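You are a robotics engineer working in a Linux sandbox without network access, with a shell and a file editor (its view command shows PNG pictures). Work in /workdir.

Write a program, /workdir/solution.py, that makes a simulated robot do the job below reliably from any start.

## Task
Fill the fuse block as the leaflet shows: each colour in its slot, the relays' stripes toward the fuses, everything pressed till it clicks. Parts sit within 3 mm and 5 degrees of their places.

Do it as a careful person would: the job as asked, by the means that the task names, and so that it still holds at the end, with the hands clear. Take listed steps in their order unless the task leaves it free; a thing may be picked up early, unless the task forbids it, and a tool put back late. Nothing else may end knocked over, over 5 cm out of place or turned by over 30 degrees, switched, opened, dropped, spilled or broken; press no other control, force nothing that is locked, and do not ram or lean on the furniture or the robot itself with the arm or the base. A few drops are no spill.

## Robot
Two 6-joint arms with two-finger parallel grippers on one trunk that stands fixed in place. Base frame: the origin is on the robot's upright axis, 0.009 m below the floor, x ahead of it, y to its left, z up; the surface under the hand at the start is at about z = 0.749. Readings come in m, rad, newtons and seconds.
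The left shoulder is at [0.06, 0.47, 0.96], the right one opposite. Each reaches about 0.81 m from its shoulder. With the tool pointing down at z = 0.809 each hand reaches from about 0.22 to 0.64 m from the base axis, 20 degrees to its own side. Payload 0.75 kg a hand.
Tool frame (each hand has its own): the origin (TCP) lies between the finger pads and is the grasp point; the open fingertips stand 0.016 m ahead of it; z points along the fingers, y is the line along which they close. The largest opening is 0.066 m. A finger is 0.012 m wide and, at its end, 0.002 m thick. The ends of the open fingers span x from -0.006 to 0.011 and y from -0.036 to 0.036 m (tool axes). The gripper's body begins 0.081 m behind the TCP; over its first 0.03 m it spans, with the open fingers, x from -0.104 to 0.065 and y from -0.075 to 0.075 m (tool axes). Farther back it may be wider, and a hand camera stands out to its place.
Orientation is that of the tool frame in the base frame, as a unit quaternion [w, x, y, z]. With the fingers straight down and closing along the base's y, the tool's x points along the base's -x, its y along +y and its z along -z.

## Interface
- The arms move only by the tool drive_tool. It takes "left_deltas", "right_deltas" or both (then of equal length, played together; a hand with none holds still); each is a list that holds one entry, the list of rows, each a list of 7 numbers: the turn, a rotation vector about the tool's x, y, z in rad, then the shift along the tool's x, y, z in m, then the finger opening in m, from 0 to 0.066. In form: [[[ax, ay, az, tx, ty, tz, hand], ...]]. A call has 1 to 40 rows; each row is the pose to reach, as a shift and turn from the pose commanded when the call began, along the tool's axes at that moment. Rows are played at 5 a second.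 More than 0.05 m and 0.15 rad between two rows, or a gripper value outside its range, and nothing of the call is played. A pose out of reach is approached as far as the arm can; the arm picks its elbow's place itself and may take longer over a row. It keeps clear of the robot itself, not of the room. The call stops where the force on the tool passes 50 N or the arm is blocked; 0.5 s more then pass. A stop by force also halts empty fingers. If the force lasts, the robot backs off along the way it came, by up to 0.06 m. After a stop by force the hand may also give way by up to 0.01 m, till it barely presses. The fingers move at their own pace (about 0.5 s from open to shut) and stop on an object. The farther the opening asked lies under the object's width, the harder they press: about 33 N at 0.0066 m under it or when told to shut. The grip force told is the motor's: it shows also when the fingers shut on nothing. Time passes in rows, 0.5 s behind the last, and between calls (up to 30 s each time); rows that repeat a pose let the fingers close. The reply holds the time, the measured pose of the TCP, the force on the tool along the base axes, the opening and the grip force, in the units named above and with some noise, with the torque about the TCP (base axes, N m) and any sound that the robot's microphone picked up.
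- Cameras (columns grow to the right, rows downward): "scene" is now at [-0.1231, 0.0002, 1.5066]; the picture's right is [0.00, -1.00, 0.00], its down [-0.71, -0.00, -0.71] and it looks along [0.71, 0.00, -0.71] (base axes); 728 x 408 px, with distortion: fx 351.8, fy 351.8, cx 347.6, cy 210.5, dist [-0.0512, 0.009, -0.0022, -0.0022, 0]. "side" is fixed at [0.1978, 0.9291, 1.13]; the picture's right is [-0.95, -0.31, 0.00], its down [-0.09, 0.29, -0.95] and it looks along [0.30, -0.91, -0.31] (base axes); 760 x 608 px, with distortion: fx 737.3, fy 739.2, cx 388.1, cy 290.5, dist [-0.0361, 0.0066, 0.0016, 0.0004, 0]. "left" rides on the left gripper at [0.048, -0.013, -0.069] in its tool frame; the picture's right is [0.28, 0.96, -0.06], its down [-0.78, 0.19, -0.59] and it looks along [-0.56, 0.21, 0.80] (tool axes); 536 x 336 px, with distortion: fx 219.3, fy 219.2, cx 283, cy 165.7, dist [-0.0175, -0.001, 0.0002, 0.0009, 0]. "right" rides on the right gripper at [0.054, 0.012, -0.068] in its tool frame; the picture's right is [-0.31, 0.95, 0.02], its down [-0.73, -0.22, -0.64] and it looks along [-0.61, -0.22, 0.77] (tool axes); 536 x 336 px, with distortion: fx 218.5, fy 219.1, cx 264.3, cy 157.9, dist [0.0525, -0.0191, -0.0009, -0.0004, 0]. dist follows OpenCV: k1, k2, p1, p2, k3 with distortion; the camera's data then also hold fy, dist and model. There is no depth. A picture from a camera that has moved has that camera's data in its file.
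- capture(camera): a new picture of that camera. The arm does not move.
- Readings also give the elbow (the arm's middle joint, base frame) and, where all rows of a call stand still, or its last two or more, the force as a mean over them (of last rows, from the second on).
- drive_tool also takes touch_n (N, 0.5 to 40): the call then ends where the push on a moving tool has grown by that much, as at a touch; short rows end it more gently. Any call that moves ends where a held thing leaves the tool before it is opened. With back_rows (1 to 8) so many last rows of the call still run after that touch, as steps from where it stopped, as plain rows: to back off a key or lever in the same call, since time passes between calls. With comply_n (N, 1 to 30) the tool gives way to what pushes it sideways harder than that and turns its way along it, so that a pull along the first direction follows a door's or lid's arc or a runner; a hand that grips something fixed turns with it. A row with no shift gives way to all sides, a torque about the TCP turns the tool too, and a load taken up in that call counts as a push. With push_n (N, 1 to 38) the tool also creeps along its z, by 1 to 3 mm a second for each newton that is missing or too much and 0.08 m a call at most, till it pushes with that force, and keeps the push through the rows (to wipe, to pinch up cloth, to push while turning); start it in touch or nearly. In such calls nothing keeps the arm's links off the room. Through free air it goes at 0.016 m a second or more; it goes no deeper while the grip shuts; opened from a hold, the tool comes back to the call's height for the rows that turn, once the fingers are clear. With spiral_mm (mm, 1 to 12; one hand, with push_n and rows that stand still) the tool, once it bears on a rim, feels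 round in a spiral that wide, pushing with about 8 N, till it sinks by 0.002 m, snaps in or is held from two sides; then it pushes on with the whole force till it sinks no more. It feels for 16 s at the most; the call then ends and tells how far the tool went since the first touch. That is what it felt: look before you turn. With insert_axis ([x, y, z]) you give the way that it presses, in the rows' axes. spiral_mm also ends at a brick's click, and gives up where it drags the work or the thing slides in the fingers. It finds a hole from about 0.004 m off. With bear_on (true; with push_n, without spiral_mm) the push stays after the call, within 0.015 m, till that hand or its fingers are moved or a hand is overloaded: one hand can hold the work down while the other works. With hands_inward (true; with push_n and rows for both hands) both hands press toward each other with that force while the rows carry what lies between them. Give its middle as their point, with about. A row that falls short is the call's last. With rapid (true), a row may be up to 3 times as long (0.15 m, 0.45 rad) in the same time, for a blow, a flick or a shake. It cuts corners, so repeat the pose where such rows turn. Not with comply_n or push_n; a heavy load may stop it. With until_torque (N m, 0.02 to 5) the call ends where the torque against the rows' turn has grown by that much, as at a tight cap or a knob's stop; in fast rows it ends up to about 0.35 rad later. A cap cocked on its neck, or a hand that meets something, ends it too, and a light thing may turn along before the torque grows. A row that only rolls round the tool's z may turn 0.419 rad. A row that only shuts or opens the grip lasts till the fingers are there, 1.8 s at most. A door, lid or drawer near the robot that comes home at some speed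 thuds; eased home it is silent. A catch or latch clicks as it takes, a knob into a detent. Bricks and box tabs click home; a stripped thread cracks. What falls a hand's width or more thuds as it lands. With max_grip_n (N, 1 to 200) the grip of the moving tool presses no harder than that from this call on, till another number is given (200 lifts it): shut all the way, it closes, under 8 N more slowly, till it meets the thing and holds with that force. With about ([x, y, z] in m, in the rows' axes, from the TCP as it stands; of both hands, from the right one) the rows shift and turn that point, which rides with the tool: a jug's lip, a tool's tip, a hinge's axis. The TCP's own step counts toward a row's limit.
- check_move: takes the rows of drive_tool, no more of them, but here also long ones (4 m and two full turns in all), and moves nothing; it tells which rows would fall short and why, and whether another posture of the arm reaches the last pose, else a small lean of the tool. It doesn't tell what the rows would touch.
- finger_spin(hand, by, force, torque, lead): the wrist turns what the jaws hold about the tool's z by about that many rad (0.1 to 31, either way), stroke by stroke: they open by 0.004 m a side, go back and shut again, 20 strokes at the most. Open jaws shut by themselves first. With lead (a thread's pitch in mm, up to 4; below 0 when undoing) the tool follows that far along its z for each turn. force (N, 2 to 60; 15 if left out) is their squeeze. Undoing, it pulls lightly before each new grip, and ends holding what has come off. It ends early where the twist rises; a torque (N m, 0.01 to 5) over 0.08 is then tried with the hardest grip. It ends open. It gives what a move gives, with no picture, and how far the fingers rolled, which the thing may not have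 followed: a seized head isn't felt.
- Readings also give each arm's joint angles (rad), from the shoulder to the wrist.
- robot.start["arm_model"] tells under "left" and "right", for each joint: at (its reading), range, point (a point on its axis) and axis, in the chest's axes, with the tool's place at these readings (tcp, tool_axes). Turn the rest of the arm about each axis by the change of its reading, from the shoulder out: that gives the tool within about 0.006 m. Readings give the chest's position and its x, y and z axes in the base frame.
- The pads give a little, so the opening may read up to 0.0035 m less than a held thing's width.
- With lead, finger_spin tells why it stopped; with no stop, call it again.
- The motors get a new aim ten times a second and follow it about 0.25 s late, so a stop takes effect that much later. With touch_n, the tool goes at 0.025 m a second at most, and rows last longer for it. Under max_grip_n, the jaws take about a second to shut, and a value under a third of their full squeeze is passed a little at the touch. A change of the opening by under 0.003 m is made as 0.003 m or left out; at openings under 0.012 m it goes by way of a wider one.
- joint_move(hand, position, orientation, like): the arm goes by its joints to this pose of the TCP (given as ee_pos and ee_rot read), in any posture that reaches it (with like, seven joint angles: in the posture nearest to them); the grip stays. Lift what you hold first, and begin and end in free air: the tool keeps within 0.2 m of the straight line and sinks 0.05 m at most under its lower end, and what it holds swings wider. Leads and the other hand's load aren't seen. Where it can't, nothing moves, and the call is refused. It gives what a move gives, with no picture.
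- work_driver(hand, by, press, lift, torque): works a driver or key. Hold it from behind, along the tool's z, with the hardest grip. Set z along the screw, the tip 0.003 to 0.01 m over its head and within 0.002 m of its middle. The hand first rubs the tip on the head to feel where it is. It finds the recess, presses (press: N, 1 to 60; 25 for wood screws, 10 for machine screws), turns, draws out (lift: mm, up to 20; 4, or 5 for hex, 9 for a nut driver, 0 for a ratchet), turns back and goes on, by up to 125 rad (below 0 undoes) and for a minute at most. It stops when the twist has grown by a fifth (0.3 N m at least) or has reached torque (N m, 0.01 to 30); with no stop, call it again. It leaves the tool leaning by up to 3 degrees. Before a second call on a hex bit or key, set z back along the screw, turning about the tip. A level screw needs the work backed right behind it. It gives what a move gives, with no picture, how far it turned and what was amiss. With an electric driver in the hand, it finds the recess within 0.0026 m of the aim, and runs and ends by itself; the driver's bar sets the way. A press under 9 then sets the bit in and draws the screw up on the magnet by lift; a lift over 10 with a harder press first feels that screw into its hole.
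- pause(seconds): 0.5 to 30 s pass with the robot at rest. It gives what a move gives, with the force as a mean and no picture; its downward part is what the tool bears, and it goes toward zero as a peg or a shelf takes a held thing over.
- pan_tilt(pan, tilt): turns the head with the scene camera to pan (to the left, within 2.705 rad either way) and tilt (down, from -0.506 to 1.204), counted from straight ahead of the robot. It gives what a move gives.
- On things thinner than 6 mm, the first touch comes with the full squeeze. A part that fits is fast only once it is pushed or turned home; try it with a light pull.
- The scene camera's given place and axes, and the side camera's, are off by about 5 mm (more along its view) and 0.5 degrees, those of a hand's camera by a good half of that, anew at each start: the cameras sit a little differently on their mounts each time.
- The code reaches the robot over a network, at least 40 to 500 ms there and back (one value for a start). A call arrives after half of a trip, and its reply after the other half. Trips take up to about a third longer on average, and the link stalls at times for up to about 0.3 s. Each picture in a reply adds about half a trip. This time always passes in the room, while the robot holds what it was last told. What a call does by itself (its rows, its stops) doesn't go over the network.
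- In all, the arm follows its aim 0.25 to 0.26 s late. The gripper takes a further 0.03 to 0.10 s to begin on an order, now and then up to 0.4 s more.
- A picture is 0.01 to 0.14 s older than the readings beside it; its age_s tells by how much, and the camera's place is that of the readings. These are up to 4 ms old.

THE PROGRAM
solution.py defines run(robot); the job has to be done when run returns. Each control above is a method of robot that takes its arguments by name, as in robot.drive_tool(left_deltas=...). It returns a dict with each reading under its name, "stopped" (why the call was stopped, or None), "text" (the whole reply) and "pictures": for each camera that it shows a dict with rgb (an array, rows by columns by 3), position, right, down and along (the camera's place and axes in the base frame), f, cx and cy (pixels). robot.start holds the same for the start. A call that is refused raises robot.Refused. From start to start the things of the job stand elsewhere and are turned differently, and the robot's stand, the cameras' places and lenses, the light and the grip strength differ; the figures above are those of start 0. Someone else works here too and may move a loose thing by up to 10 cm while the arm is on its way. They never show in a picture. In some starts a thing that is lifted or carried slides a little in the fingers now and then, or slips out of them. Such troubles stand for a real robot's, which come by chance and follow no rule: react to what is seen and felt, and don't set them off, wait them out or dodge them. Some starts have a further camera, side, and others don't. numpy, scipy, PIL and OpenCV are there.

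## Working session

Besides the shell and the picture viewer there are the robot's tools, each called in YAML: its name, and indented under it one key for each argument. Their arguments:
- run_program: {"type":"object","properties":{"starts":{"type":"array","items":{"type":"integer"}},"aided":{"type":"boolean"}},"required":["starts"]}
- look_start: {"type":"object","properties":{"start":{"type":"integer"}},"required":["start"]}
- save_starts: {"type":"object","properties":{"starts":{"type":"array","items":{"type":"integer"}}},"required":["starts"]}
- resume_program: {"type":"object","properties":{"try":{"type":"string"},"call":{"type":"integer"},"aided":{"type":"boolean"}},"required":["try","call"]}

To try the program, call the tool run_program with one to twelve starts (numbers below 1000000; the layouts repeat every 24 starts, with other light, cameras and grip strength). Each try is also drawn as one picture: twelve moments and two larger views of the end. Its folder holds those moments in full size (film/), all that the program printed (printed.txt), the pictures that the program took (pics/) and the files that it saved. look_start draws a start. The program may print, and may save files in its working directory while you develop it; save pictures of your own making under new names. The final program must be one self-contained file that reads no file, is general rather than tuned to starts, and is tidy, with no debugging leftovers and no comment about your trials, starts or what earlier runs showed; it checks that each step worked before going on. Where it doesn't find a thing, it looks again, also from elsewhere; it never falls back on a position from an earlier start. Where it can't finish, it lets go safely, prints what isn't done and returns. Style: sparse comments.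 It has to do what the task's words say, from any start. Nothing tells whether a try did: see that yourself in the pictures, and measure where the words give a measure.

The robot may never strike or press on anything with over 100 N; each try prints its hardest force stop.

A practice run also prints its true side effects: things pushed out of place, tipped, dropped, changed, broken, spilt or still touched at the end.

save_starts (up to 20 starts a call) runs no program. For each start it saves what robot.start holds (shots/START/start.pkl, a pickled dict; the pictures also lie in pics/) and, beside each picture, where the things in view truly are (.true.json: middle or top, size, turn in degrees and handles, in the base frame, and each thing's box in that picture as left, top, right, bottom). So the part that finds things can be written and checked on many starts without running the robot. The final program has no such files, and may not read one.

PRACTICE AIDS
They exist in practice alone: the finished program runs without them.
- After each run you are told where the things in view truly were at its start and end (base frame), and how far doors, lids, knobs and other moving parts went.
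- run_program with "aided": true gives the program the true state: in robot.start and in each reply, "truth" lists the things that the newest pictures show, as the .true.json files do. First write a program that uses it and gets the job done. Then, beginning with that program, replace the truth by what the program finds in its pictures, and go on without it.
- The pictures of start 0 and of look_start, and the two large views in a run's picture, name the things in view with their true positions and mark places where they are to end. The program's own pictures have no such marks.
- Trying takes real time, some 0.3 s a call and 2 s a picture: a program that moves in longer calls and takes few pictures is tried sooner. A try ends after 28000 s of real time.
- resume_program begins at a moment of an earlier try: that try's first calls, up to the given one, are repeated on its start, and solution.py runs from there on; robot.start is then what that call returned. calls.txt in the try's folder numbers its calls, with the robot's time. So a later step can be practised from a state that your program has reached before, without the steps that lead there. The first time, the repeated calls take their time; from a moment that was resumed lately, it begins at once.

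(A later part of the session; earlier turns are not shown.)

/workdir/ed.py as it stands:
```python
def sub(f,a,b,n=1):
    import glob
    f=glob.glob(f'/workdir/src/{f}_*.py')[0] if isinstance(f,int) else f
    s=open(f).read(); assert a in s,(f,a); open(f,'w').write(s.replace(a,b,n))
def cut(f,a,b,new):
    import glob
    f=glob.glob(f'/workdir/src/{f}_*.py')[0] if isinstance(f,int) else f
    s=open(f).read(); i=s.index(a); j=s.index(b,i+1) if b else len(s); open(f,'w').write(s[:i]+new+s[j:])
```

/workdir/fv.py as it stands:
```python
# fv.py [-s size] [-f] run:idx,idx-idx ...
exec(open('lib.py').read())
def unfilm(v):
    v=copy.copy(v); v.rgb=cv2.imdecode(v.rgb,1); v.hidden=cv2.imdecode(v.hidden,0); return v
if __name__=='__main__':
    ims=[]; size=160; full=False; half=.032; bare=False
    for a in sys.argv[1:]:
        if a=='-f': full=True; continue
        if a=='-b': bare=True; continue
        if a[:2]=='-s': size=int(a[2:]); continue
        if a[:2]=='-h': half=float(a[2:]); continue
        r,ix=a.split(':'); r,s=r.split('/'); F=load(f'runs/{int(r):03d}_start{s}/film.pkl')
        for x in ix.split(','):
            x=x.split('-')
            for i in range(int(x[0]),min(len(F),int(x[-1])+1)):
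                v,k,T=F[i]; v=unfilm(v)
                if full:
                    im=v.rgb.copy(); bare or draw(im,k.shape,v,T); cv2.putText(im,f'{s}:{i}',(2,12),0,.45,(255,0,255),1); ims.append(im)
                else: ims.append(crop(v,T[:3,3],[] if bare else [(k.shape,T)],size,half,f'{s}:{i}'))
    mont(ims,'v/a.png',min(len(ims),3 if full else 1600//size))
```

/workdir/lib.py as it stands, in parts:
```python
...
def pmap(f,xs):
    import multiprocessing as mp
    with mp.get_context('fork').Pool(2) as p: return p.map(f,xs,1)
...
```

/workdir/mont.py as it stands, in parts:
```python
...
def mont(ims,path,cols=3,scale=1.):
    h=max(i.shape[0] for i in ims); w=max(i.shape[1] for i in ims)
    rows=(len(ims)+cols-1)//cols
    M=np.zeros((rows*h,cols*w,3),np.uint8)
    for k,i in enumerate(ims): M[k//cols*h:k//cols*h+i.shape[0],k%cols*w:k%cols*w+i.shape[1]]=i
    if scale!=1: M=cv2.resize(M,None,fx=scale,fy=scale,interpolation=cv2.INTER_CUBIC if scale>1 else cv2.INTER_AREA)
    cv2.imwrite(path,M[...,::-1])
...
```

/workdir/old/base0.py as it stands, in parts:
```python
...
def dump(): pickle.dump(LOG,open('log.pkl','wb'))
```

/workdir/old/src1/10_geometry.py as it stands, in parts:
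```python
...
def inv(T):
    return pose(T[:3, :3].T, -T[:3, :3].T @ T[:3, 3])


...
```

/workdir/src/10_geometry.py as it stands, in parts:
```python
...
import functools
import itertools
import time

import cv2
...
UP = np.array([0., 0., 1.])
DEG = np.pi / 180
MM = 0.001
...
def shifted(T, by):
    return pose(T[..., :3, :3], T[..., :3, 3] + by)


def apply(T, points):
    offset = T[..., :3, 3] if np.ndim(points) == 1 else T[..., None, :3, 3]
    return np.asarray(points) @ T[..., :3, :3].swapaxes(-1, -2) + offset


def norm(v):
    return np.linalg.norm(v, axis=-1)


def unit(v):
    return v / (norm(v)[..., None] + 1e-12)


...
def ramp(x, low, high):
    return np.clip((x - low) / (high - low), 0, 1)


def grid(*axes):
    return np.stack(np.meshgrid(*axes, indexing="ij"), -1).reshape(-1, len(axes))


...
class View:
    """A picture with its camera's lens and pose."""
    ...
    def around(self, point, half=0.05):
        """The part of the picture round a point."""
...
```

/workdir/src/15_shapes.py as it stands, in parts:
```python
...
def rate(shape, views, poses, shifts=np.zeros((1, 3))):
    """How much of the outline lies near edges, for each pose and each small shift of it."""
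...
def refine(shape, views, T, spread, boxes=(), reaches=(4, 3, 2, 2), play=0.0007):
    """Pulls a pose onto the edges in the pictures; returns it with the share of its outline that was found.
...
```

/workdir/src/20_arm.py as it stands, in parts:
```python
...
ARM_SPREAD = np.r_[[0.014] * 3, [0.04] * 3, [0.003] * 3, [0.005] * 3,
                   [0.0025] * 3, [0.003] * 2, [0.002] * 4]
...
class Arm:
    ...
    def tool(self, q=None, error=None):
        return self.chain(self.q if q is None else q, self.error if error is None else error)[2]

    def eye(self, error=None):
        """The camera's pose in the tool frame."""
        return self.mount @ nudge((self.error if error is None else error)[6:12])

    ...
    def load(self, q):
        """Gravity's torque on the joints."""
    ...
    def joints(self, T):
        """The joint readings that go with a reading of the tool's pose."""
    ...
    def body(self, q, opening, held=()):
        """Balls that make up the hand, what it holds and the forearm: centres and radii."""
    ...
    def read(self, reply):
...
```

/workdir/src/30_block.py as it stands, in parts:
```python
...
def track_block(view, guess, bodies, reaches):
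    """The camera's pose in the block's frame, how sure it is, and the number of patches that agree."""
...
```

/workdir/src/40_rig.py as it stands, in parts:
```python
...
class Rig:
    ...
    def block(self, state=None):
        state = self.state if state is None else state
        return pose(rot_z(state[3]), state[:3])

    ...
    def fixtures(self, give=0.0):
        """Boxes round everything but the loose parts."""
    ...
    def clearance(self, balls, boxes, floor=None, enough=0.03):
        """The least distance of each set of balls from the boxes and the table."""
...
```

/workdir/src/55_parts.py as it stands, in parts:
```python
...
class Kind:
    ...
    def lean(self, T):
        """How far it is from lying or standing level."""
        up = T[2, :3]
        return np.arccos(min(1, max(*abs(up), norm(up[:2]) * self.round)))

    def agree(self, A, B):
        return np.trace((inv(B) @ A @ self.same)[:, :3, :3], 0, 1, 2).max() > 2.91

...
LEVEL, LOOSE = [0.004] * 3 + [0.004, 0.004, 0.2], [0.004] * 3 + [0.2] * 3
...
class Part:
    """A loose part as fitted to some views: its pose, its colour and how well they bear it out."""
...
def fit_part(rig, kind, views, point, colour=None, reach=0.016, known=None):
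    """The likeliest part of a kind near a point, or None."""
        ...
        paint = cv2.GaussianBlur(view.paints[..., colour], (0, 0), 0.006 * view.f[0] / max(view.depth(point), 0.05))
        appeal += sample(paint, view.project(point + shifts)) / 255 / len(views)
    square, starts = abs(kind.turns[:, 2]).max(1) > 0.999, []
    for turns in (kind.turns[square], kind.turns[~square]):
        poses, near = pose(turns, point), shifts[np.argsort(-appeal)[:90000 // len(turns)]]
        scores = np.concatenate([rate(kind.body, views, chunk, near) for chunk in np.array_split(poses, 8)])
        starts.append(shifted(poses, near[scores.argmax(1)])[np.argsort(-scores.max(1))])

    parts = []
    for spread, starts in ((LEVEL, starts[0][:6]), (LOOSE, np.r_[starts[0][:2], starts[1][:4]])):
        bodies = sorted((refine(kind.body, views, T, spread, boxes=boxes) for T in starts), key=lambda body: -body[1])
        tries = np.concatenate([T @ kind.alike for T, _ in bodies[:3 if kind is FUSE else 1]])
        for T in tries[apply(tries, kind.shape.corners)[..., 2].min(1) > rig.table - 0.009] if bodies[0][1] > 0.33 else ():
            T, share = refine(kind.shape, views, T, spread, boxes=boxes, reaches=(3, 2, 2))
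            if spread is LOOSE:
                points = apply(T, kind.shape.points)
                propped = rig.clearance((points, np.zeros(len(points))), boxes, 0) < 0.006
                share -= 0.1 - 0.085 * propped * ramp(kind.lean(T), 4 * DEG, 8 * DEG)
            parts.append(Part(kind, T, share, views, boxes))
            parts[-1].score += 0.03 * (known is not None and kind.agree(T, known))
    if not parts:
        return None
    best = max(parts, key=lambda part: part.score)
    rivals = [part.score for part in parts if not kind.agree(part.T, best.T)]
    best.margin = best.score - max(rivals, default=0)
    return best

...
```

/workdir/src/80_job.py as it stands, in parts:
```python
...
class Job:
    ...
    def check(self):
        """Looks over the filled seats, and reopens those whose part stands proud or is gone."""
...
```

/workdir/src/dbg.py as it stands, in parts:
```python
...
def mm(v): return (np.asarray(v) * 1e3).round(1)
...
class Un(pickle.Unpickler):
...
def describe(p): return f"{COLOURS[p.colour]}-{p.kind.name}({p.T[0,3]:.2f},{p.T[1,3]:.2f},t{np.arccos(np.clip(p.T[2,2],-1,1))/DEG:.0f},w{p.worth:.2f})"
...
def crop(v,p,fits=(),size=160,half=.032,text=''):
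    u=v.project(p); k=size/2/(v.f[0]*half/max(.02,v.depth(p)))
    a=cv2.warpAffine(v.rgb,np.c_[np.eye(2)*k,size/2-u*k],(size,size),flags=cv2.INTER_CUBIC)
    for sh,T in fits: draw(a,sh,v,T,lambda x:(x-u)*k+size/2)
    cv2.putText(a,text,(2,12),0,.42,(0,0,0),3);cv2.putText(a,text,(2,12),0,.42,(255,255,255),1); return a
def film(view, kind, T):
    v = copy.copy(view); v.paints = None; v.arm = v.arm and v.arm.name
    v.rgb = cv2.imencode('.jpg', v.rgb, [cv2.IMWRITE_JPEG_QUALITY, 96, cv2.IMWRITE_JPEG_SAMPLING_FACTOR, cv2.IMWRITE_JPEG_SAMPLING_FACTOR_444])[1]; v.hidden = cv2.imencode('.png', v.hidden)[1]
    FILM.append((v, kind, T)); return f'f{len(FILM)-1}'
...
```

```bash
cd /workdir && python3 - <<'E'
from ed import *
sub(10,"import itertools\n","import itertools\nimport re\n")
sub(55,'''    parts = []
    for spread, starts in ((LEVEL, starts[0][:6]), (LOOSE, np.r_[starts[0][:2], starts[1][:4]])):
        bodies = sorted((refine(kind.body, views, T, spread, boxes=boxes) for T in starts), key=lambda body: -body[1])
''','''    def sunk(T):
        points = apply(T, kind.body.points)
        return 0.2 * ramp(rig.clearance((points, np.zeros(len(points))), boxes), -0.004, -0.008)

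    parts, guesses = [], [] if known is None else [known]
    for spread, starts in ((LEVEL, [*starts[0][:6], *(T for T in guesses if kind.lean(T) < 3 * DEG)]),
                           (LOOSE, [*starts[0][:2], *starts[1][:4], *guesses])):
        bodies = sorted((refine(kind.body, views, T, spread, boxes=boxes) for T in starts), key=lambda body: sunk(body[0]) - body[1])
''')
sub(55,"parts.append(Part(kind, T, share, views, boxes))","parts.append(Part(kind, T, share - sunk(T), views, boxes))")
E
cat > t51.py <<'E'
# refit all inspections with fit_part and show those that differ
exec(open('fv.py').read().split("if __name")[0])
def one(d):
    F=load(d+'/film.pkl'); C=load(d+'/check.pkl'); ims=[]; n=0
    for l in open(d+'/notes.txt').read().split('\n'):
        w=l.split()
        if len(w)<3: continue
        if w[2]=='====': rig=Un(io.BytesIO(C[int(w[0])])).load().rig
        if w[2]=='inspect' and w[7]!='None':
            ids=[int(x) for x in re.findall(r' f(\d+)',l)]; vs=[unfilm(F[i][0]) for i in ids]; _,k,T=F[ids[0]]
            point=T[:3,3]-np.array(l.split('[')[1].split(']')[0].split(),float)*MM; old=float(w[7].split(',w')[1][:-1])
            p=min(rig.parts,key=lambda p:norm(p.T[:3,3]-point))
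            if norm(p.T[:3,3]-point)>.001: continue
            f=fit_part(rig,k,[v.around(point) for v in vs],point,known=p.T); n+=1
            if not f or norm(f.T[:3,3]-T[:3,3])>.0025 or not k.agree(f.T,T) or f.worth<min(old-.05,.75):
                print(d[5:],ids[0],w[7],f and describe(f),f and mm(f.T[:3,3]-T[:3,3]))
                if f: ims+=[crop(v,f.T[:3,3],[(k.shape,U)],130,.034,f'{d[6:8]}/{d[14:]}:{ids[0]}') for U in (T,f.T) for v in vs[:3]]
    print(d,n); return ims
R=sum(pmap(one,sum([sorted(glob.glob(f'runs/0{r}_*')) for r in sys.argv[1:]],[])),[])
mont(R,'v/a.png',12)
E
time python3 t51.py 22 25
```

```text
multiprocessing.pool.RemoteTraceback: 
"""
Traceback (most recent call last):
  File "/workdir/t51.py", line 14, in one
    f=fit_part(rig,k,[v.around(point) for v in vs],point,known=p.T); n+=1
                      ~~~~~~~~^^^^^^^
  File "/workdir/src/10_geometry.py", line 174, in around
    view.rgb, view.hidden, view.paints = (image[v0:v1, u0:u1].copy() for image in (self.rgb, self.hidden, self.paints))
    ^^^^^^^^^^^^^^^^^^^^^^^^^^^^^^^^^^
  File "/workdir/src/10_geometry.py", line 174, in <genexpr>
    view.rgb, view.hidden, view.paints = (image[v0:v1, u0:u1].copy() for image in (self.rgb, self.hidden, self.paints))
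                                          ~~~~~^^^^^^^^^^^^^^
TypeError: 'NoneType' object is not subscriptable
"""

The above exception was the direct cause of the following exception:

Traceback (most recent call last):
  File "/workdir/t51.py", line 19, in <module>
    R=sum(pmap(one,sum([sorted(glob.glob(f'runs/0{r}_*')) for r in sys.argv[1:]],[])),[])
          ~~~~^^^^^^^^^^^^^^^^^^^^^^^^^^^^^^^^^^^^^^^^^^^^^^^^^^^^^^^^^^^^^^^^^^^^^^^
  File "<string>", line 26, in pmap
TypeError: 'NoneType' object is not subscriptable

real	0m2.263s
user	0m1.935s
sys	0m0.672s
```

View /workdir/v/a.png

```text
The path /workdir/v/a.png does not exist. Please provide a valid path.
```

```bash
cd /workdir && sed -i 's/v.hidden=cv2.imdecode(v.hidden,0); return v/v.paints=v.hidden=cv2.imdecode(v.hidden,0); return v/' fv.py && time python3 t51.py 22 25
```

```text
022_start0 0 white-can(0.66,-0.32,t90,w0.91) white-can(0.66,-0.32,t90,w0.91) [-0.9 -0.3  2.4]
022_start0 5 white-can(0.27,0.00,t90,w0.88) white-can(0.27,0.00,t90,w0.89) [ 0.  -0.1  3.3]
022_start1 19 black-relay(0.51,-0.19,t1,w0.96) black-relay(0.51,-0.19,t1,w0.97) [-0.2  0.2  2.8]
022_start0 26 black-relay(0.48,0.32,t0,w0.93) black-relay(0.48,0.32,t0,w0.95) [-0.1  0.1  3.4]
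022_start1 31 white-relay(0.27,0.00,t1,w1.00) white-relay(0.27,0.00,t1,w1.01) [0.6 0.3 2.4]
022_start1 45 black-relay(0.57,-0.39,t90,w0.94) black-relay(0.57,-0.39,t90,w0.96) [0.  0.1 2.9]
022_start1 50 black-relay(0.27,0.00,t90,w0.88) black-relay(0.27,0.00,t91,w0.91) [0.5 0.3 2.7]
022_start0 56 black-relay(0.27,0.00,t90,w0.78) black-relay(0.27,0.00,t90,w0.87) [1.  0.1 2.5]
022_start1 55 black-relay(0.27,0.00,t90,w0.84) black-relay(0.27,0.00,t90,w0.87) [0.6 0.3 3.6]
022_start1 60 black-relay(0.27,0.00,t90,w0.84) black-relay(0.27,0.00,t90,w0.87) [0.6 0.3 4. ]
022_start1 65 black-relay(0.27,-0.00,t90,w0.83) black-relay(0.27,0.00,t90,w0.88) [0.7 0.4 3.9]
022_start1 70 black-relay(0.27,0.00,t90,w0.87) black-relay(0.27,0.00,t90,w0.87) [0.3 0.3 4.3]
022_start1 75 black-relay(0.27,0.00,t90,w0.84) black-relay(0.27,0.00,t90,w0.88) [0.6 0.5 3.8]
022_start1 80 black-relay(0.27,0.00,t91,w0.80) black-relay(0.27,0.00,t90,w0.88) [1.4 0.5 4.4]
022_start0 133 orange-fuse(0.69,0.35,t90,w0.82) orange-fuse(0.68,0.35,t90,w0.84) [-1.4  0.7  3.2]
022_start1 85 black-relay(0.27,0.00,t90,w0.88) black-relay(0.27,0.00,t90,w0.87) [0.3 0.2 4.2]
022_start1 90 black-relay(0.27,0.00,t90,w0.87) black-relay(0.27,0.00,t90,w0.90) [0.5 0.3 3.3]
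022_start1 102 orange-fuse(0.55,0.24,t0,w0.90) orange-fuse(0.55,0.24,t0,w0.92) [-0.2 -0.6  2.8]
022_start1 109 red-fuse(0.55,0.29,t0,w0.88) red-fuse(0.55,0.29,t0,w0.90) [-0.1 -0.4  3.4]
022_start1 116 green-fuse(0.41,0.30,t90,w0.87) green-fuse(0.41,0.30,t90,w0.90) [ 0.1 -0.   3. ]
022_start1 123 blue-fuse(0.51,0.24,t0,w0.84) blue-fuse(0.51,0.24,t0,w0.86) [ 0.3 -0.   3.2]
022_start0 181 red-cap(0.36,-0.10,t0,w0.79) red-cap(0.36,-0.10,t0,w0.92) [ 0.1 -0.4  2.7]
runs/022_start0 27
022_start1 145 green-fuse(0.73,0.36,t90,w0.89) green-fuse(0.73,0.36,t90,w0.89) [-2.8 -0.2  2.4]
022_start1 176 blue-fuse(0.27,-0.08,t90,w0.90) blue-fuse(0.27,-0.08,t90,w0.91) [-0.4  0.4  3.2]
022_start1 183 orange-fuse(0.67,0.42,t90,w0.85) orange-fuse(0.67,0.42,t90,w0.86) [-0.4  0.2  3. ]
022_start3 26 black-relay(0.52,0.32,t0,w0.87) black-relay(0.52,0.32,t0,w0.88) [-0.1  0.2  2.5]
022_start1 203 red-fuse(0.27,-0.08,t90,w0.89) red-fuse(0.27,-0.08,t90,w0.90) [-0.2  0.3  2.7]
022_start1 217 red-cap(0.69,-0.25,t0,w0.82) red-cap(0.69,-0.25,t0,w0.92) [-1.6 -1.4  2.4]
runs/022_start1 34
022_start4 0 white-can(0.44,-0.42,t90,w0.91) white-can(0.44,-0.42,t90,w0.93) [0.1 0.5 2.7]
022_start3 58 orange-fuse(0.27,0.27,t90,w0.87) orange-fuse(0.27,0.27,t90,w0.87) [ 0.  -0.5  3.5]
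022_start3 86 red-fuse(0.52,-0.30,t0,w0.92) red-fuse(0.52,-0.30,t0,w0.93) [ 0.  -0.   2.9]
022_start3 101 green-fuse(0.27,0.07,t90,w0.91) green-fuse(0.27,0.07,t90,w0.92) [-0.2 -0.2  2.5]
022_start4 64 green-fuse(0.70,0.40,t90,w0.88) green-fuse(0.69,0.40,t90,w0.90) [-2.   0.1  2.7]
022_start3 154 orange-fuse(0.52,-0.36,t0,w0.90) orange-fuse(0.52,-0.35,t0,w0.92) [-0.2  0.3  2.7]
022_start3 161 red-cap(0.69,-0.36,t0,w0.81) red-cap(0.69,-0.36,t0,w0.92) [-0.7 -0.1  2.7]
runs/022_start3 25
022_start4 69 green-fuse(0.27,-0.01,t90,w0.89) green-fuse(0.27,-0.01,t90,w0.89) [-0.4  0.5  2.5]
022_start4 76 blue-fuse(0.52,0.18,t0,w0.90) blue-fuse(0.52,0.18,t0,w0.91) [-0.4  0.4  2.5]
022_start5 0 white-can(0.59,-0.40,t90,w0.85) white-can(0.59,-0.40,t90,w0.84) [-0.2  0.3  2.7]
022_start4 97 green-fuse(0.39,-0.01,t90,w0.90) green-fuse(0.39,-0.01,t90,w0.91) [-0.3 -0.1  2.8]
022_start4 115 red-fuse(0.58,0.22,t0,w0.83) red-fuse(0.58,0.22,t0,w0.87) [-0.7 -0.7  3.5]
022_start4 122 blue-fuse(0.31,0.06,t90,w0.90) blue-fuse(0.31,0.06,t90,w0.91) [-0.3 -0.4  2.8]
022_start4 136 orange-fuse(0.63,0.11,t100,w0.85) orange-fuse(0.63,0.11,t99,w0.85) [-0.2  1.1  3.2]
022_start4 140 orange-fuse(0.27,0.00,t90,w0.89) orange-fuse(0.27,0.00,t90,w0.90) [ 0.1 -0.6  2.5]
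runs/022_start4 24
022_start6 24 black-relay(0.27,-0.00,t90,w0.87) black-relay(0.27,-0.00,t90,w0.86) [0.1 0.4 2.6]
022_start5 77 black-relay(0.67,-0.31,t90,w0.90) black-relay(0.67,-0.31,t90,w0.91) [-0.6  0.5  2.7]
022_start6 48 black-relay(0.27,0.03,t90,w0.87) black-relay(0.27,0.03,t90,w0.87) [0.6 0.2 2.8]
022_start6 58 black-relay(0.27,0.03,t90,w0.89) black-relay(0.27,0.03,t90,w0.89) [0.4 0.2 2.5]
022_start6 68 black-relay(0.27,0.03,t91,w0.76) black-relay(0.27,0.03,t90,w0.85) [ 1.1 -0.2  3. ]
022_start5 112 white-can(0.55,-0.04,t90,w0.39) white-can(0.55,-0.04,t90,w0.39) [ 0.6 -0.2  0.9]
022_start6 78 black-relay(0.27,0.00,t90,w0.69) black-relay(0.27,-0.00,t90,w0.83) [ 1.  -1.2  2.2]
022_start6 83 black-relay(0.52,-0.34,t0,w0.87) black-relay(0.52,-0.34,t0,w0.92) [ 0.  -0.   3.8]
022_start5 134 orange-fuse(0.34,0.36,t90,w0.87) orange-fuse(0.34,0.36,t90,w0.90) [ 0.1 -0.6  2.9]
022_start6 90 black-relay(0.42,-0.30,t91,w0.75) black-relay(0.42,-0.30,t90,w0.82) [0.2 0.1 4.2]
022_start5 141 green-fuse(0.51,0.38,t90,w0.73) green-fuse(0.51,0.38,t91,w0.81) [-0.8  0.   3.1]
022_start6 101 black-relay(0.27,0.01,t90,w0.82) black-relay(0.27,0.01,t90,w0.84) [ 0.4 -0.7  3.6]
022_start5 160 blue-fuse(0.48,0.22,t0,w0.90) blue-fuse(0.48,0.22,t0,w0.92) [0.3 0.1 2.8]
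022_start5 198 red-fuse(0.51,0.28,t0,w0.87) red-fuse(0.51,0.28,t0,w0.90) [-0.  -0.4  3. ]
022_start5 212 red-cap(0.46,-0.43,t0,w0.87) red-cap(0.46,-0.43,t0,w0.93) [-0.2 -0.5  2.7]
runs/022_start5 33
022_start6 162 red-fuse(0.27,-0.00,t90,w0.82) red-fuse(0.27,-0.00,t90,w0.84) [-0.2  0.   2.6]
022_start6 173 green-fuse(0.27,0.00,t90,w0.83) green-fuse(0.27,0.00,t90,w0.83) [0.3 0.  3. ]
runs/022_start6 33
025_start16 90 yellow-fuse(0.56,-0.18,t0,w0.69) yellow-fuse(0.56,-0.18,t21,w0.61) [-0.1 -0.4 11.3]
025_start16 104 yellow-fuse(0.50,0.07,t90,w0.81) yellow-fuse(0.50,0.07,t90,w0.87) [-0.4 -0.2 -2.8]
025_start16 116 orange-fuse(0.61,-0.23,t0,w0.72) orange-fuse(0.62,-0.23,t0,w0.77) [ 1.2  1.  -3.1]
025_start16 168 red-fuse(0.61,-0.18,t0,w0.68) red-fuse(0.61,-0.18,t0,w0.70) [-2.1 -0.5  3.4]
runs/025_start16 27
runs/025_start11 34
025_start19 133 orange-fuse(0.42,-0.13,t0,w0.09) blue-fuse(0.44,-0.14,t90,w0.45) [ 22.6 -10.3  -2.2]
runs/025_start18 26
runs/025_start19 27
runs/025_start7 25
runs/025_start8 25
real	2m29.767s
user	4m49.996s
sys	0m1.358s
```

View /workdir/v/a.png

```text
read_image /workdir/v/a.png failed: ret.returncode=1, ret.stderr=b'convert: the picture is 1560x4290 pixels; each side may be at most 4096\n'
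```

```bash
cd /workdir && cat > t52.py <<'E'
exec(open('fv.py').read().split("if __name")[0])
d='runs/025_start16'; F=load(d+'/film.pkl'); ims=[]
for call,ids in ((478,[90,91,92,93]),(None,[116,117,118]),(None,[168,169,170])):
    rig=check(25,16,478).rig; vs=[unfilm(F[i][0]) for i in ids]; _,k,T=F[ids[0]]
    p=min(rig.parts,key=lambda p:norm(p.T[:3,3]-T[:3,3])); print(describe(p),mm(p.T[2,3]-rig.table),[mm(T[2,3]-rig.table) for s,T in rig.trays])
    for dz in (-4,-2,0,2,4):
      for play in (.0007,.0015):
        U,s=refine(k.body,vs,shifted(p.T,UP*dz*MM),LEVEL,boxes=rig.fixtures(),play=play,reaches=(4,3,2,2) if play<.001 else (6,4,3,2,2)); print(dz,play,round(s,2),mm(U[:3,3]-p.T[:3,3]))
    f=fit_part(rig,k,vs,p.T[:3,3],known=p.T)
    ims+=[crop(v,p.T[:3,3],[(k.body,U)],190,.034) for U in (p.T,f.T) for v in (vs*2)[:4]]
mont(ims,'v/a.png',8)
E
python3 t52.py; grep calibrate runs/025_start16/notes.txt
```

```text
yellow-fuse(0.56,-0.19,t0,w0.77) 31.1 [np.float64(-0.8), np.float64(-0.4)]
-4 0.0007 0.58 [ 1.5  1.6 -5.2]
-4 0.0015 0.79 [ 1.4  2.5 -5.7]
-2 0.0007 0.52 [ 0.7  1.2 -1.3]
-2 0.0015 0.79 [ 1.5  2.5 -5.4]
0 0.0007 0.53 [0.1 0.9 1. ]
0 0.0015 0.72 [-0.7  2.2  2. ]
2 0.0007 0.62 [-0.6  0.8  3.8]
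2 0.0015 0.72 [-0.8  2.1  2.4]
4 0.0007 0.64 [-0.6  0.8  4. ]
4 0.0015 0.72 [-0.9  1.9  2.6]
orange-fuse(0.62,-0.23,t0,w0.69) 31.3 [np.float64(-0.8), np.float64(-0.4)]
-4 0.0007 0.7 [-0.2  0.8 -2.7]
-4 0.0015 0.73 [-0.3  1.6 -3.2]
-2 0.0007 0.69 [-0.2  0.6 -2.4]
-2 0.0015 0.72 [-0.1  0.8 -2.4]
0 0.0007 0.72 [-0.1  0.6 -2.3]
0 0.0015 0.74 [ 0.2  0.6 -2.1]
2 0.0007 0.72 [-0.1  0.7 -2.3]
2 0.0015 0.73 [ 0.2  0.7 -1.7]
4 0.0007 0.43 [-0.1  0.1  5.9]
4 0.0015 0.64 [1.6 0.1 3.8]
red-fuse(0.61,-0.18,t0,w0.59) 41.7 [np.float64(-0.8), np.float64(-0.4)]
-4 0.0007 0.63 [ 0.6 -0.9 -7. ]
-4 0.0015 0.65 [ 0.9 -0.3 -7.1]
-2 0.0007 0.55 [ 0.5 -1.7  1.5]
-2 0.0015 0.58 [ 1.1 -1.3  0.2]
0 0.0007 0.54 [ 0.4 -1.7  1.7]
0 0.0015 0.57 [ 1.1 -1.4  0.6]
2 0.0007 0.53 [ 0.2 -1.6  2.5]
2 0.0015 0.54 [ 0.9 -1.5  1.7]
4 0.0007 0.54 [-0.3 -1.1  3.4]
4 0.0015 0.54 [ 0.5 -1.4  3.6]
9 20.0 calibrate left 20 2.7
11 29.5 calibrate left 31 3.9
13 41.7 calibrate left 29 2.2
15 47.8 calibrate left 29 2.8
17 51.3 calibrate left 17 3.7
19 54.1 calibrate left 32 0.7
44 90.2 calibrate right 22 9.5
46 100.0 calibrate right 33 3.2
48 107.6 calibrate right 32 6.2
50 113.7 calibrate right 32 14.2
52 116.3 calibrate right 24 9.0
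54 120.1 calibrate right 30 3.7
```

View /workdir/v/a.png

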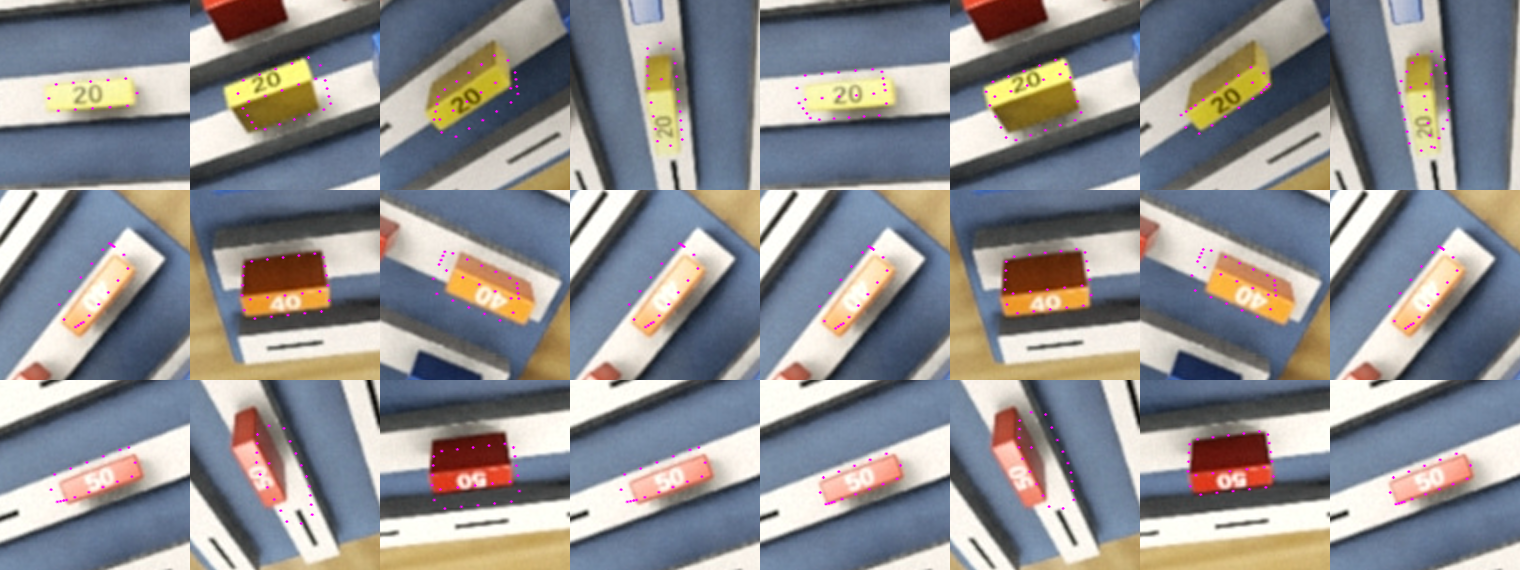

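```bash
cd /workdir && ls runs/025_start16/pics | head -8; ls runs/025_start16/pics | wc -l; cat runs/025_start16/pics/$(ls runs/025_start16/pics | grep right.json | sed -n 3p); sed -n 95,213p src/10_geometry.py; cat > t53.py <<'E'
exec(open('lib.py').read())
for s in (7,8,11,16,18,19):
    C=load(f'runs/025_start{s}/check.pkl')
    for n in (min(C),max(C)):
        rig=Un(io.BytesIO(C[n])).load().rig
        for a in rig.arms: print(s,a.name[0],(rig.state[rig.share[a]]/ARM_SPREAD).round(1))
E
python3 t53.py
```

```text
000_left.json
000_left.png
000_right.json
000_right.png
000_scene.json
000_scene.png
000_side.json
000_side.png
496
{"position": [0.4172, -0.0311, 0.9152], "right": [0.6423, -0.7402, -0.1986], "down": [-0.7594, -0.5792, -0.2963], "along": [0.1043, 0.3412, -0.9342], "f": 211.7, "cx": 268.1, "cy": 163.1, "fy": 212.0, "dist": [-0.0157, 0.0066, 0.0006, -0.0017, 0], "model": "radial", "age_s": 0.035}
def box(centre, half):
    return grid((-1, 1), (-1, 1), (-1, 1)) * half + centre


def jacobian(f, n, step=1e-5):
    f0 = f(np.zeros(n))
    return f0, np.stack([(f(e) - f0) / step for e in np.eye(n) * step], -1)


class View:
    """A picture with its camera's lens and pose."""
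    _rays = {}

    def __init__(self, picture):
        self.rgb = np.ascontiguousarray(picture["rgb"])
        self.size = self.rgb.shape[:2]
        self.f = np.array([picture["f"], picture.get("fy", picture["f"])])
        self.c = np.array([picture["cx"], picture["cy"]]) - 0.5
        self.dist = np.array(picture.get("dist", np.zeros(5)), float)
        u, _, v = np.linalg.svd(np.array([picture["right"], picture["down"], picture["along"]]).T)
        self.given = pose(u @ v, picture["position"])
        self.T = self.given
        self.hidden = np.zeros(self.size, np.uint8)
        self.grey, self.paints = np.full(3, 128.), None

    def project(self, points, T=None):
        T = self.T if T is None else T
        c = (np.asarray(points) - T[:3, 3]) @ T[:3, :3]
        z = np.maximum(c[..., 2], 2e-3)
        x, y = c[..., 0] / z, c[..., 1] / z
        k1, k2, p1, p2 = self.dist[:4]
        r = np.minimum(x * x + y * y, 3.5)
        xs, ys = np.clip(x, -2, 2), np.clip(y, -2, 2)
        g = 1 + k1 * r + k2 * r * r
        return np.stack([x * g + 2 * p1 * xs * ys + p2 * (r + 2 * xs * xs),
                         y * g + p1 * (r + 2 * ys * ys) + 2 * p2 * xs * ys], -1) * self.f + self.c

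    def ray(self, pixels):
        """Directions in the camera's axes."""
        n = (np.asarray(pixels, float) - self.c) / self.f
        n = cv2.undistortPointsIter(n.reshape(-1, 1, 2), np.eye(3), self.dist, None, None,
                                    (3, 20, 1e-8)).reshape(n.shape)
        return np.concatenate([n, np.ones(n.shape[:-1] + (1,))], -1)

    def fine_rays(self):
        key = (*self.f, *self.c)
        if key not in self._rays:
            v, u = (np.mgrid[:2 * self.size[0], :2 * self.size[1]] - 0.5) / 2
            self._rays[key] = self.ray(np.stack([u, v], -1)).astype(np.float32)
        return self._rays[key]

    def at_height(self, pixels, z):
        d = self.ray(pixels) @ self.T[:3, :3].T
        return self.T[:3, 3] + d * ((z - self.T[2, 3]) / d[..., 2:])

    def cover(self, mask, points, T=None, value=1):
        """Paints the outline of a convex body."""
        T = self.T if T is None else T
        if ((points - T[:3, 3]) @ T[:3, 2]).max() > 0.005:
            hull = cv2.convexHull(np.clip(self.project(points, T), -3e4, 3e4).astype(np.float32))
            cv2.fillConvexPoly(mask, np.round(hull * 8).astype(np.int32), value, shift=3)

    def shows(self, pixels):
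        return sample(self.hidden, pixels, 1, cv2.INTER_NEAREST) == 0

    def depth(self, points):
        return (points - self.T[:3, 3]) @ self.T[:3, 2]

    def placed(self, T):
        view = copy.copy(self)
        view.T = T
        return view

    def around(self, point, half=0.05):
        """The part of the picture round a point."""
        reach = 1.3 * half * self.f[0] / max(self.depth(point), 0.04)
        (u0, v0), (u1, v1) = np.clip(np.clip(self.project(point), 0, self.size[::-1]) + [[-reach], [reach]], 0, None).astype(int)
        view = copy.copy(self)
        view.rgb, view.hidden, view.paints = (image[v0:v1, u0:u1].copy() for image in (self.rgb, self.hidden, self.paints))
        view.size, view.c = view.rgb.shape[:2], self.c - [u0, v0]
        for name in ("hsv", "lab", "edges"):
            vars(view).pop(name, None)
        return view

    def hsv(self):
        """Hue (degrees), saturation and brightness, all against the block's grey."""
        balanced = cv2.GaussianBlur(self.rgb.astype(np.float32), (0, 0), 0.7) / self.grey
        return cv2.cvtColor(np.minimum(balanced, 255 / self.grey.max()).astype(np.float32), cv2.COLOR_RGB2HSV)

    def lab(self):
        soft = cv2.GaussianBlur(self.rgb.astype(np.float32) / 255, (0, 0), 0.6)
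        return cv2.cvtColor(soft, cv2.COLOR_RGB2Lab)

    def edges(self):
        """How near each pixel is to an edge, for each of eight directions."""
        gx, gy = (cv2.Sobel(self.lab, cv2.CV_32F, *d, scale=1 / 8) for d in ((1, 0), (0, 1)))
        angles = np.arange(8, dtype=np.float32) * np.pi / 8
        slopes = [norm(gx * np.cos(a) + gy * np.sin(a)) for a in angles]
        maps = []
        for i, (a, s) in enumerate(zip(angles, slopes)):
            near = [cv2.warpAffine(s, np.float32([[1, 0, k * np.cos(a)], [0, 1, k * np.sin(a)]]), self.size[::-1])
                    for k in (-1, 1, -3, 3)]
            crest = (s >= near[0]) & (s >= near[1]) & (s > 2 * slopes[i - 4]) & (self.hidden == 0)
            strength = ramp(s - np.minimum(near[2], near[3]), 0.7, 3) * crest
            maps.append(np.minimum(1, 3.8 * cv2.GaussianBlur(strength, (0, 0), 1.5)))
        return (np.where(self.hidden, 0.3, maps) * 255).astype(np.uint8)


def sample(image, pixels, outside=None, mode=cv2.INTER_LINEAR):
    pixels = np.asarray(pixels, np.float32)
    flat = pixels.reshape(-1, 2)
    n = len(flat)
    rows = np.pad(flat, ((0, -n % 256), (0, 0))).reshape(-1, 256, 2)
    border = cv2.BORDER_REPLICATE if outside is None else cv2.BORDER_CONSTANT
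    out = cv2.remap(image, rows, None, mode, borderMode=border, borderValue=outside or 0)
7 l [ 1.3 -0.4 -0.3 -1.3 -0.5 -0.5 -1.3  0.2  1.5  0.2  0.   0.3 -0.5 -0.6 -0.2  0.5  2.8 -0.3  0.3  0.2 -0.1]
7 r [ 0.9  0.6 -0.5 -1.  -0.1  1.8  1.5  0.2  1.6  0.  -0.2 -0.1 -0.1  0.6 -0.2 -1.4 -1.8 -0.4 -0.1  0.4  0.2]
7 l [ 1.4 -0.6 -0.4 -1.3 -0.5 -0.5 -1.3  0.3  1.4  0.6 -0.   0.2 -0.4 -0.6 -0.2  0.9  3.9 -0.4  0.4 -0.   0.1]
7 r [ 0.8  0.6 -0.5 -0.9 -0.1  1.7  1.5  0.2  1.5  0.1 -0.2 -0.  -0.2  0.6 -0.2 -1.5 -1.9 -0.2 -0.2 -0.   0.7]
8 l [ 0.1 -0.  -0.   0.2 -0.  -0.8  0.3  0.1  2.3  0.1 -0.6 -0.2 -0.2  0.4  0.1 -0.1  0.2 -0.2  0.   0.6  0.5]
8 r [-0.5 -0.2  0.2  0.3  0.3 -1.3  0.   0.1  0.8 -1.6  0.8  0.4  0.2 -0.3 -0.2  0.1 -0.3  0.   0.3  0.2 -0.3]
8 l [ 0.1 -0.1  0.   0.2 -0.  -0.8  0.4  0.2  2.2  0.1 -0.7 -0.3 -0.2  0.3  0.2  0.1  0.2 -0.2  0.1  0.1  0.9]
8 r [-0.5 -0.2  0.4  0.3  0.3 -1.3  0.1  0.   0.7 -1.6  0.8  0.5  0.1 -0.2 -0.3  0.4 -0.2 -0.1  0.3  0.1 -0.2]
11 l [-0.4  0.  -0.3  0.3 -0.1  0.2 -0.5  0.2  1.   0.1  0.9  0.6  0.2 -0.4  0.4 -1.2  1.1 -0.1  0.2 -0.   0.4]
11 r [ 0.9 -0.2 -0.6 -1.1  0.1  1.9 -0.3 -0.2  1.2 -0.9 -0.3  0.1 -0.   0.1 -0.6  0.2  1.3  0.6  0.1 -0.2  0.4]
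11 l [-0.3 -0.1 -0.2  0.3 -0.1  0.2 -0.6  0.2  1.1  0.4  0.8  0.6  0.2 -0.5  0.3 -1.   1.1 -0.1  0.1  0.2  0.3]
11 r [ 0.8 -0.7 -0.5 -1.1  0.1  1.9 -0.3 -0.1  1.1 -0.6 -0.4  0.  -0.   0.3 -0.5 -1.2  3.4  0.2 -0.  -0.2 -0.1]
16 l [ 1.7  0.3  0.1 -1.4  0.8 -0.  -0.6 -1.  -0.6  0.4  0.2  0.2 -0.7 -0.3 -0.1  1.4 -1.5  0.6 -0.2  0.2  0. ]
16 r [-1.5  0.4 -0.4  1.   2.1 -0.8  0.1  0.3 -0.4 -0.3  0.5  0.3  0.9  0.3  0.  -1.7 -0.4 -0.8 -1.2 -0.1 -0.8]
16 l [ 1.7  0.3  0.1 -1.4  0.8 -0.  -0.6 -0.9 -0.5  0.5  0.   0.1 -0.7 -0.5  0.1  1.1 -1.4  1.  -0.2  0.4 -0.2]
16 r [-1.5  0.3 -0.2  1.   2.1 -0.8  0.1  0.2 -0.4 -0.3  0.4  0.2  0.9  0.5 -0.1 -1.4 -0.6 -0.9 -0.9 -0.6 -0.8]
18 l [-0.1  0.2  0.2  0.1  0.3 -0.5  0.6 -0.1 -0.5  0.1  0.1  0.1  0.1  0.2 -0.1  0.1 -0.9 -0.1 -0.2  0.5 -0. ]
18 r [-0.   0.3 -0.2 -0.   0.5 -0.5 -0.   1.1  0.3  0.3  0.3  0.2 -0.2 -0.1  0.  -0.7 -0.9 -0.2 -0.1  0.2  0.3]
18 l [-0.   0.1  0.2  0.1  0.3 -0.5  0.5  0.  -0.4  0.5  0.2  0.2  0.1  0.2  0.1  0.5 -0.4 -0.1 -0.1  0.2  0.3]
18 r [-0.   0.3 -0.2 -0.   0.5 -0.5 -0.   1.1  0.3  0.3  0.2  0.1 -0.1 -0.1 -0.1 -0.7 -0.7 -0.2 -0.   0.3  0.3]
19 l [ 0.1  0.2  0.3 -0.9  0.6 -0.3 -0.2  0.1  0.8  0.3 -0.4 -0.2  0.4 -0.6  0.1  1.4 -1.5  0.1 -0.   0.4  0.4]
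19 r [ 1.6  0.5 -0.9 -1.  -0.7  1.   0.1 -1.5  1.  -0.6  0.   0.1 -0.8  0.9 -0.3 -0.7  0.1  0.  -0.3  0.5 -0.3]
19 l [ 0.   0.1  0.3 -0.9  0.6 -0.3 -0.3  0.1  0.8  0.3 -0.2 -0.   0.4 -0.6  0.   1.8 -1.3  0.  -0.   0.8  0.7]
19 r [ 1.6  0.5 -0.9 -1.  -0.6  1.   0.1 -1.5  1.  -0.7 -0.   0.1 -0.8  1.  -0.3 -0.8  0.2  0.2 -0.2  0.4 -0.1]
```

```bash
cd /workdir && cat > t54.py <<'E'
# dataset for calibration model: block poses and part pixels
exec(open('fv.py').read().split("if __name")[0])
from PIL import Image as Im
def one(d):
    F=load(d+'/film.pkl'); C=load(d+'/check.pkl'); B=[]; P=[]; pts=[]; blocks=[]
    rig=Un(io.BytesIO(C[min(C)])).load().rig; rig0=rig; blocks.append(rig.state[:4].copy())
    def blk(v,arm,seg):
        seated=[apply(T,k.shape.solids[0]) for k,T in rig.seated.values()]
        T,cov,n=track_block(v,inv(rig.block())@arm.tool(v.q)@arm.eye(),seated,(20,5,3))
        if n>=9: B.append((arm.name,v.q,seg,T,cov))
    for f in sorted(glob.glob(d+'/pics/*.json')):
        n,name=os.path.basename(f)[:-5].split('_')[:2]
        if name in('left','right') and 0<int(n)<=40:
            pic=json.load(open(f)); pic['rgb']=np.array(Im.open(f[:-4]+'png').convert('RGB')); v=View(pic); arm=rig.arms[name=='right']
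            v.q=arm.joints(v.given@inv(arm.mount)); blk(v,arm,0)
    for l in open(d+'/notes.txt').read().split('\n'):
        w=l.split()
        if len(w)<3: continue
        if w[2]=='====': rig=Un(io.BytesIO(C[int(w[0])])).load().rig; blocks.append(rig.state[:4].copy()); T=None
        ids=[int(x) for x in re.findall(r' f(\d+)',l)]
        if w[2]=='inspect' and w[7]!='None' and float(w[7].split(',w')[1][:-1])>.65:
            _,k,T=F[ids[0]]
            if d.endswith('025_start16') and ids[0]==90: T=shifted(T,[0,-.003,.012])
            pts.append(T[:3,3])
        elif w[2]=='inspect': T=None
        if w[2] in('inspect','hover') and T is not None:
            for i in ids:
                v=unfilm(F[i][0]); sh=grid(range(-8,9),range(-8,9),[0])*MM@v.T[:3,:3].T
                U=shifted(T,sh[rate(k.body,[v],T[None],sh)[0].argmax()])
                U,s=refine(k.shape,[v],U,[.003]*3+[.02]*3,boxes=[(shifted(b,U[:3,3]-T[:3,3]),h) for b,h in rig.fixtures()],play=1e-5)
                if s>.62: P.append((v.arm,v.q,len(pts)-1,unit(apply(inv(v.T),U[:3,3]))))
        if w[2] in('inspect','held','TAMP','final'):
            for i in ids:
                v=unfilm(F[i][0]); blk(v,rig.arms[v.arm=='right'],len(blocks)-1)
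    print(d,len(B),len(P))
    pickle.dump(dict(B=B,P=P,pts=pts,blocks=blocks,arms={a.name:(a.shoulder,a.mount,a.side,rig0.state[rig0.share[a]]) for a in rig0.arms}),open(f'cache/cal_{d[5:]}.pkl','wb'))
pmap(one,sum([sorted(glob.glob(f'runs/0{r}_*')) for r in sys.argv[1:]],[]))
E
ls runs/025_start16/pics/*.png | sed -n 5,50p | xargs -n1 basename | tr '\n' ' '; time python3 t54.py 22 25; sed -n 30,94p src/10_geometry.py
```

```text
008_scene.png 011_left.png 014_left.png 017_left.png 020_left.png 022_left.png 025_left.png 027_left.png 030_left.png 032_left.png 034_left.png 037_left.png 039_left.png 041_left.png 044_left.png 046_left.png 049_left.png 051_left.png 055_right.png 058_right.png 061_right.png 064_right.png 066_right.png 069_right.png 071_right.png 073_right.png 076_right.png 078_right.png 080_right.png 082_right.png 085_right.png 087_right.png 089_right.png 092_right.png 094_right.png 099_scene.png 1000_left.png 1002_left.png 1004_left.png 1006_left.png 1008_left.png 102_right.png 105_right.png 107_right.png 109_right.png 112_right.png runs/022_start0 47 111
runs/022_start1 72 137
runs/022_start3 46 99
runs/022_start4 41 96
runs/022_start6 43 132
runs/022_start5 70 123
runs/025_start16 39 117
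runs/025_start11 94 149
runs/025_start18 38 104
runs/025_start19 31 108
runs/025_start7 33 100
runs/025_start8 23 101
    R[..., axis, axis] = 1
    R[..., i, i] = R[..., j, j] = np.cos(angle)
    R[..., j, i], R[..., i, j] = np.sin(angle), -np.sin(angle)
    return R


rot_x, rot_y, rot_z = (functools.partial(spin, axis) for axis in range(3))


def rot(vector):
    return cv2.Rodrigues(np.array(vector, float))[0]


def turn_of(R):
    return Rotation.from_matrix(R).as_rotvec()


def pose(R=np.eye(3), p=(0, 0, 0)):
    T = np.zeros(np.broadcast_shapes(np.shape(R)[:-2], np.shape(p)[:-1]) + (4, 4))
    T[..., :3, :3], T[..., :3, 3], T[..., 3, 3] = R, p, 1
    return T


def nudge(x):
    return pose(rot(x[3:6]), x[:3])


def gap(A, B):
    """The nudge that takes pose A to pose B."""
    D = inv(A) @ B
    return np.r_[D[:3, 3], turn_of(D[:3, :3])]


def shifted(T, by):
    return pose(T[..., :3, :3], T[..., :3, 3] + by)


def apply(T, points):
    offset = T[..., :3, 3] if np.ndim(points) == 1 else T[..., None, :3, 3]
    return np.asarray(points) @ T[..., :3, :3].swapaxes(-1, -2) + offset


def norm(v):
    return np.linalg.norm(v, axis=-1)


def unit(v):
    return v / (norm(v)[..., None] + 1e-12)


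def wrap(a):
    return (a + np.pi) % (2 * np.pi) - np.pi


def heading(v):
    return np.arctan2(v[..., 1], v[..., 0])


def ramp(x, low, high):
    return np.clip((x - low) / (high - low), 0, 1)


def grid(*axes):
    return np.stack(np.meshgrid(*axes, indexing="ij"), -1).reshape(-1, len(axes))

real	3m2.301s
user	5m34.563s
sys	0m13.968s
```

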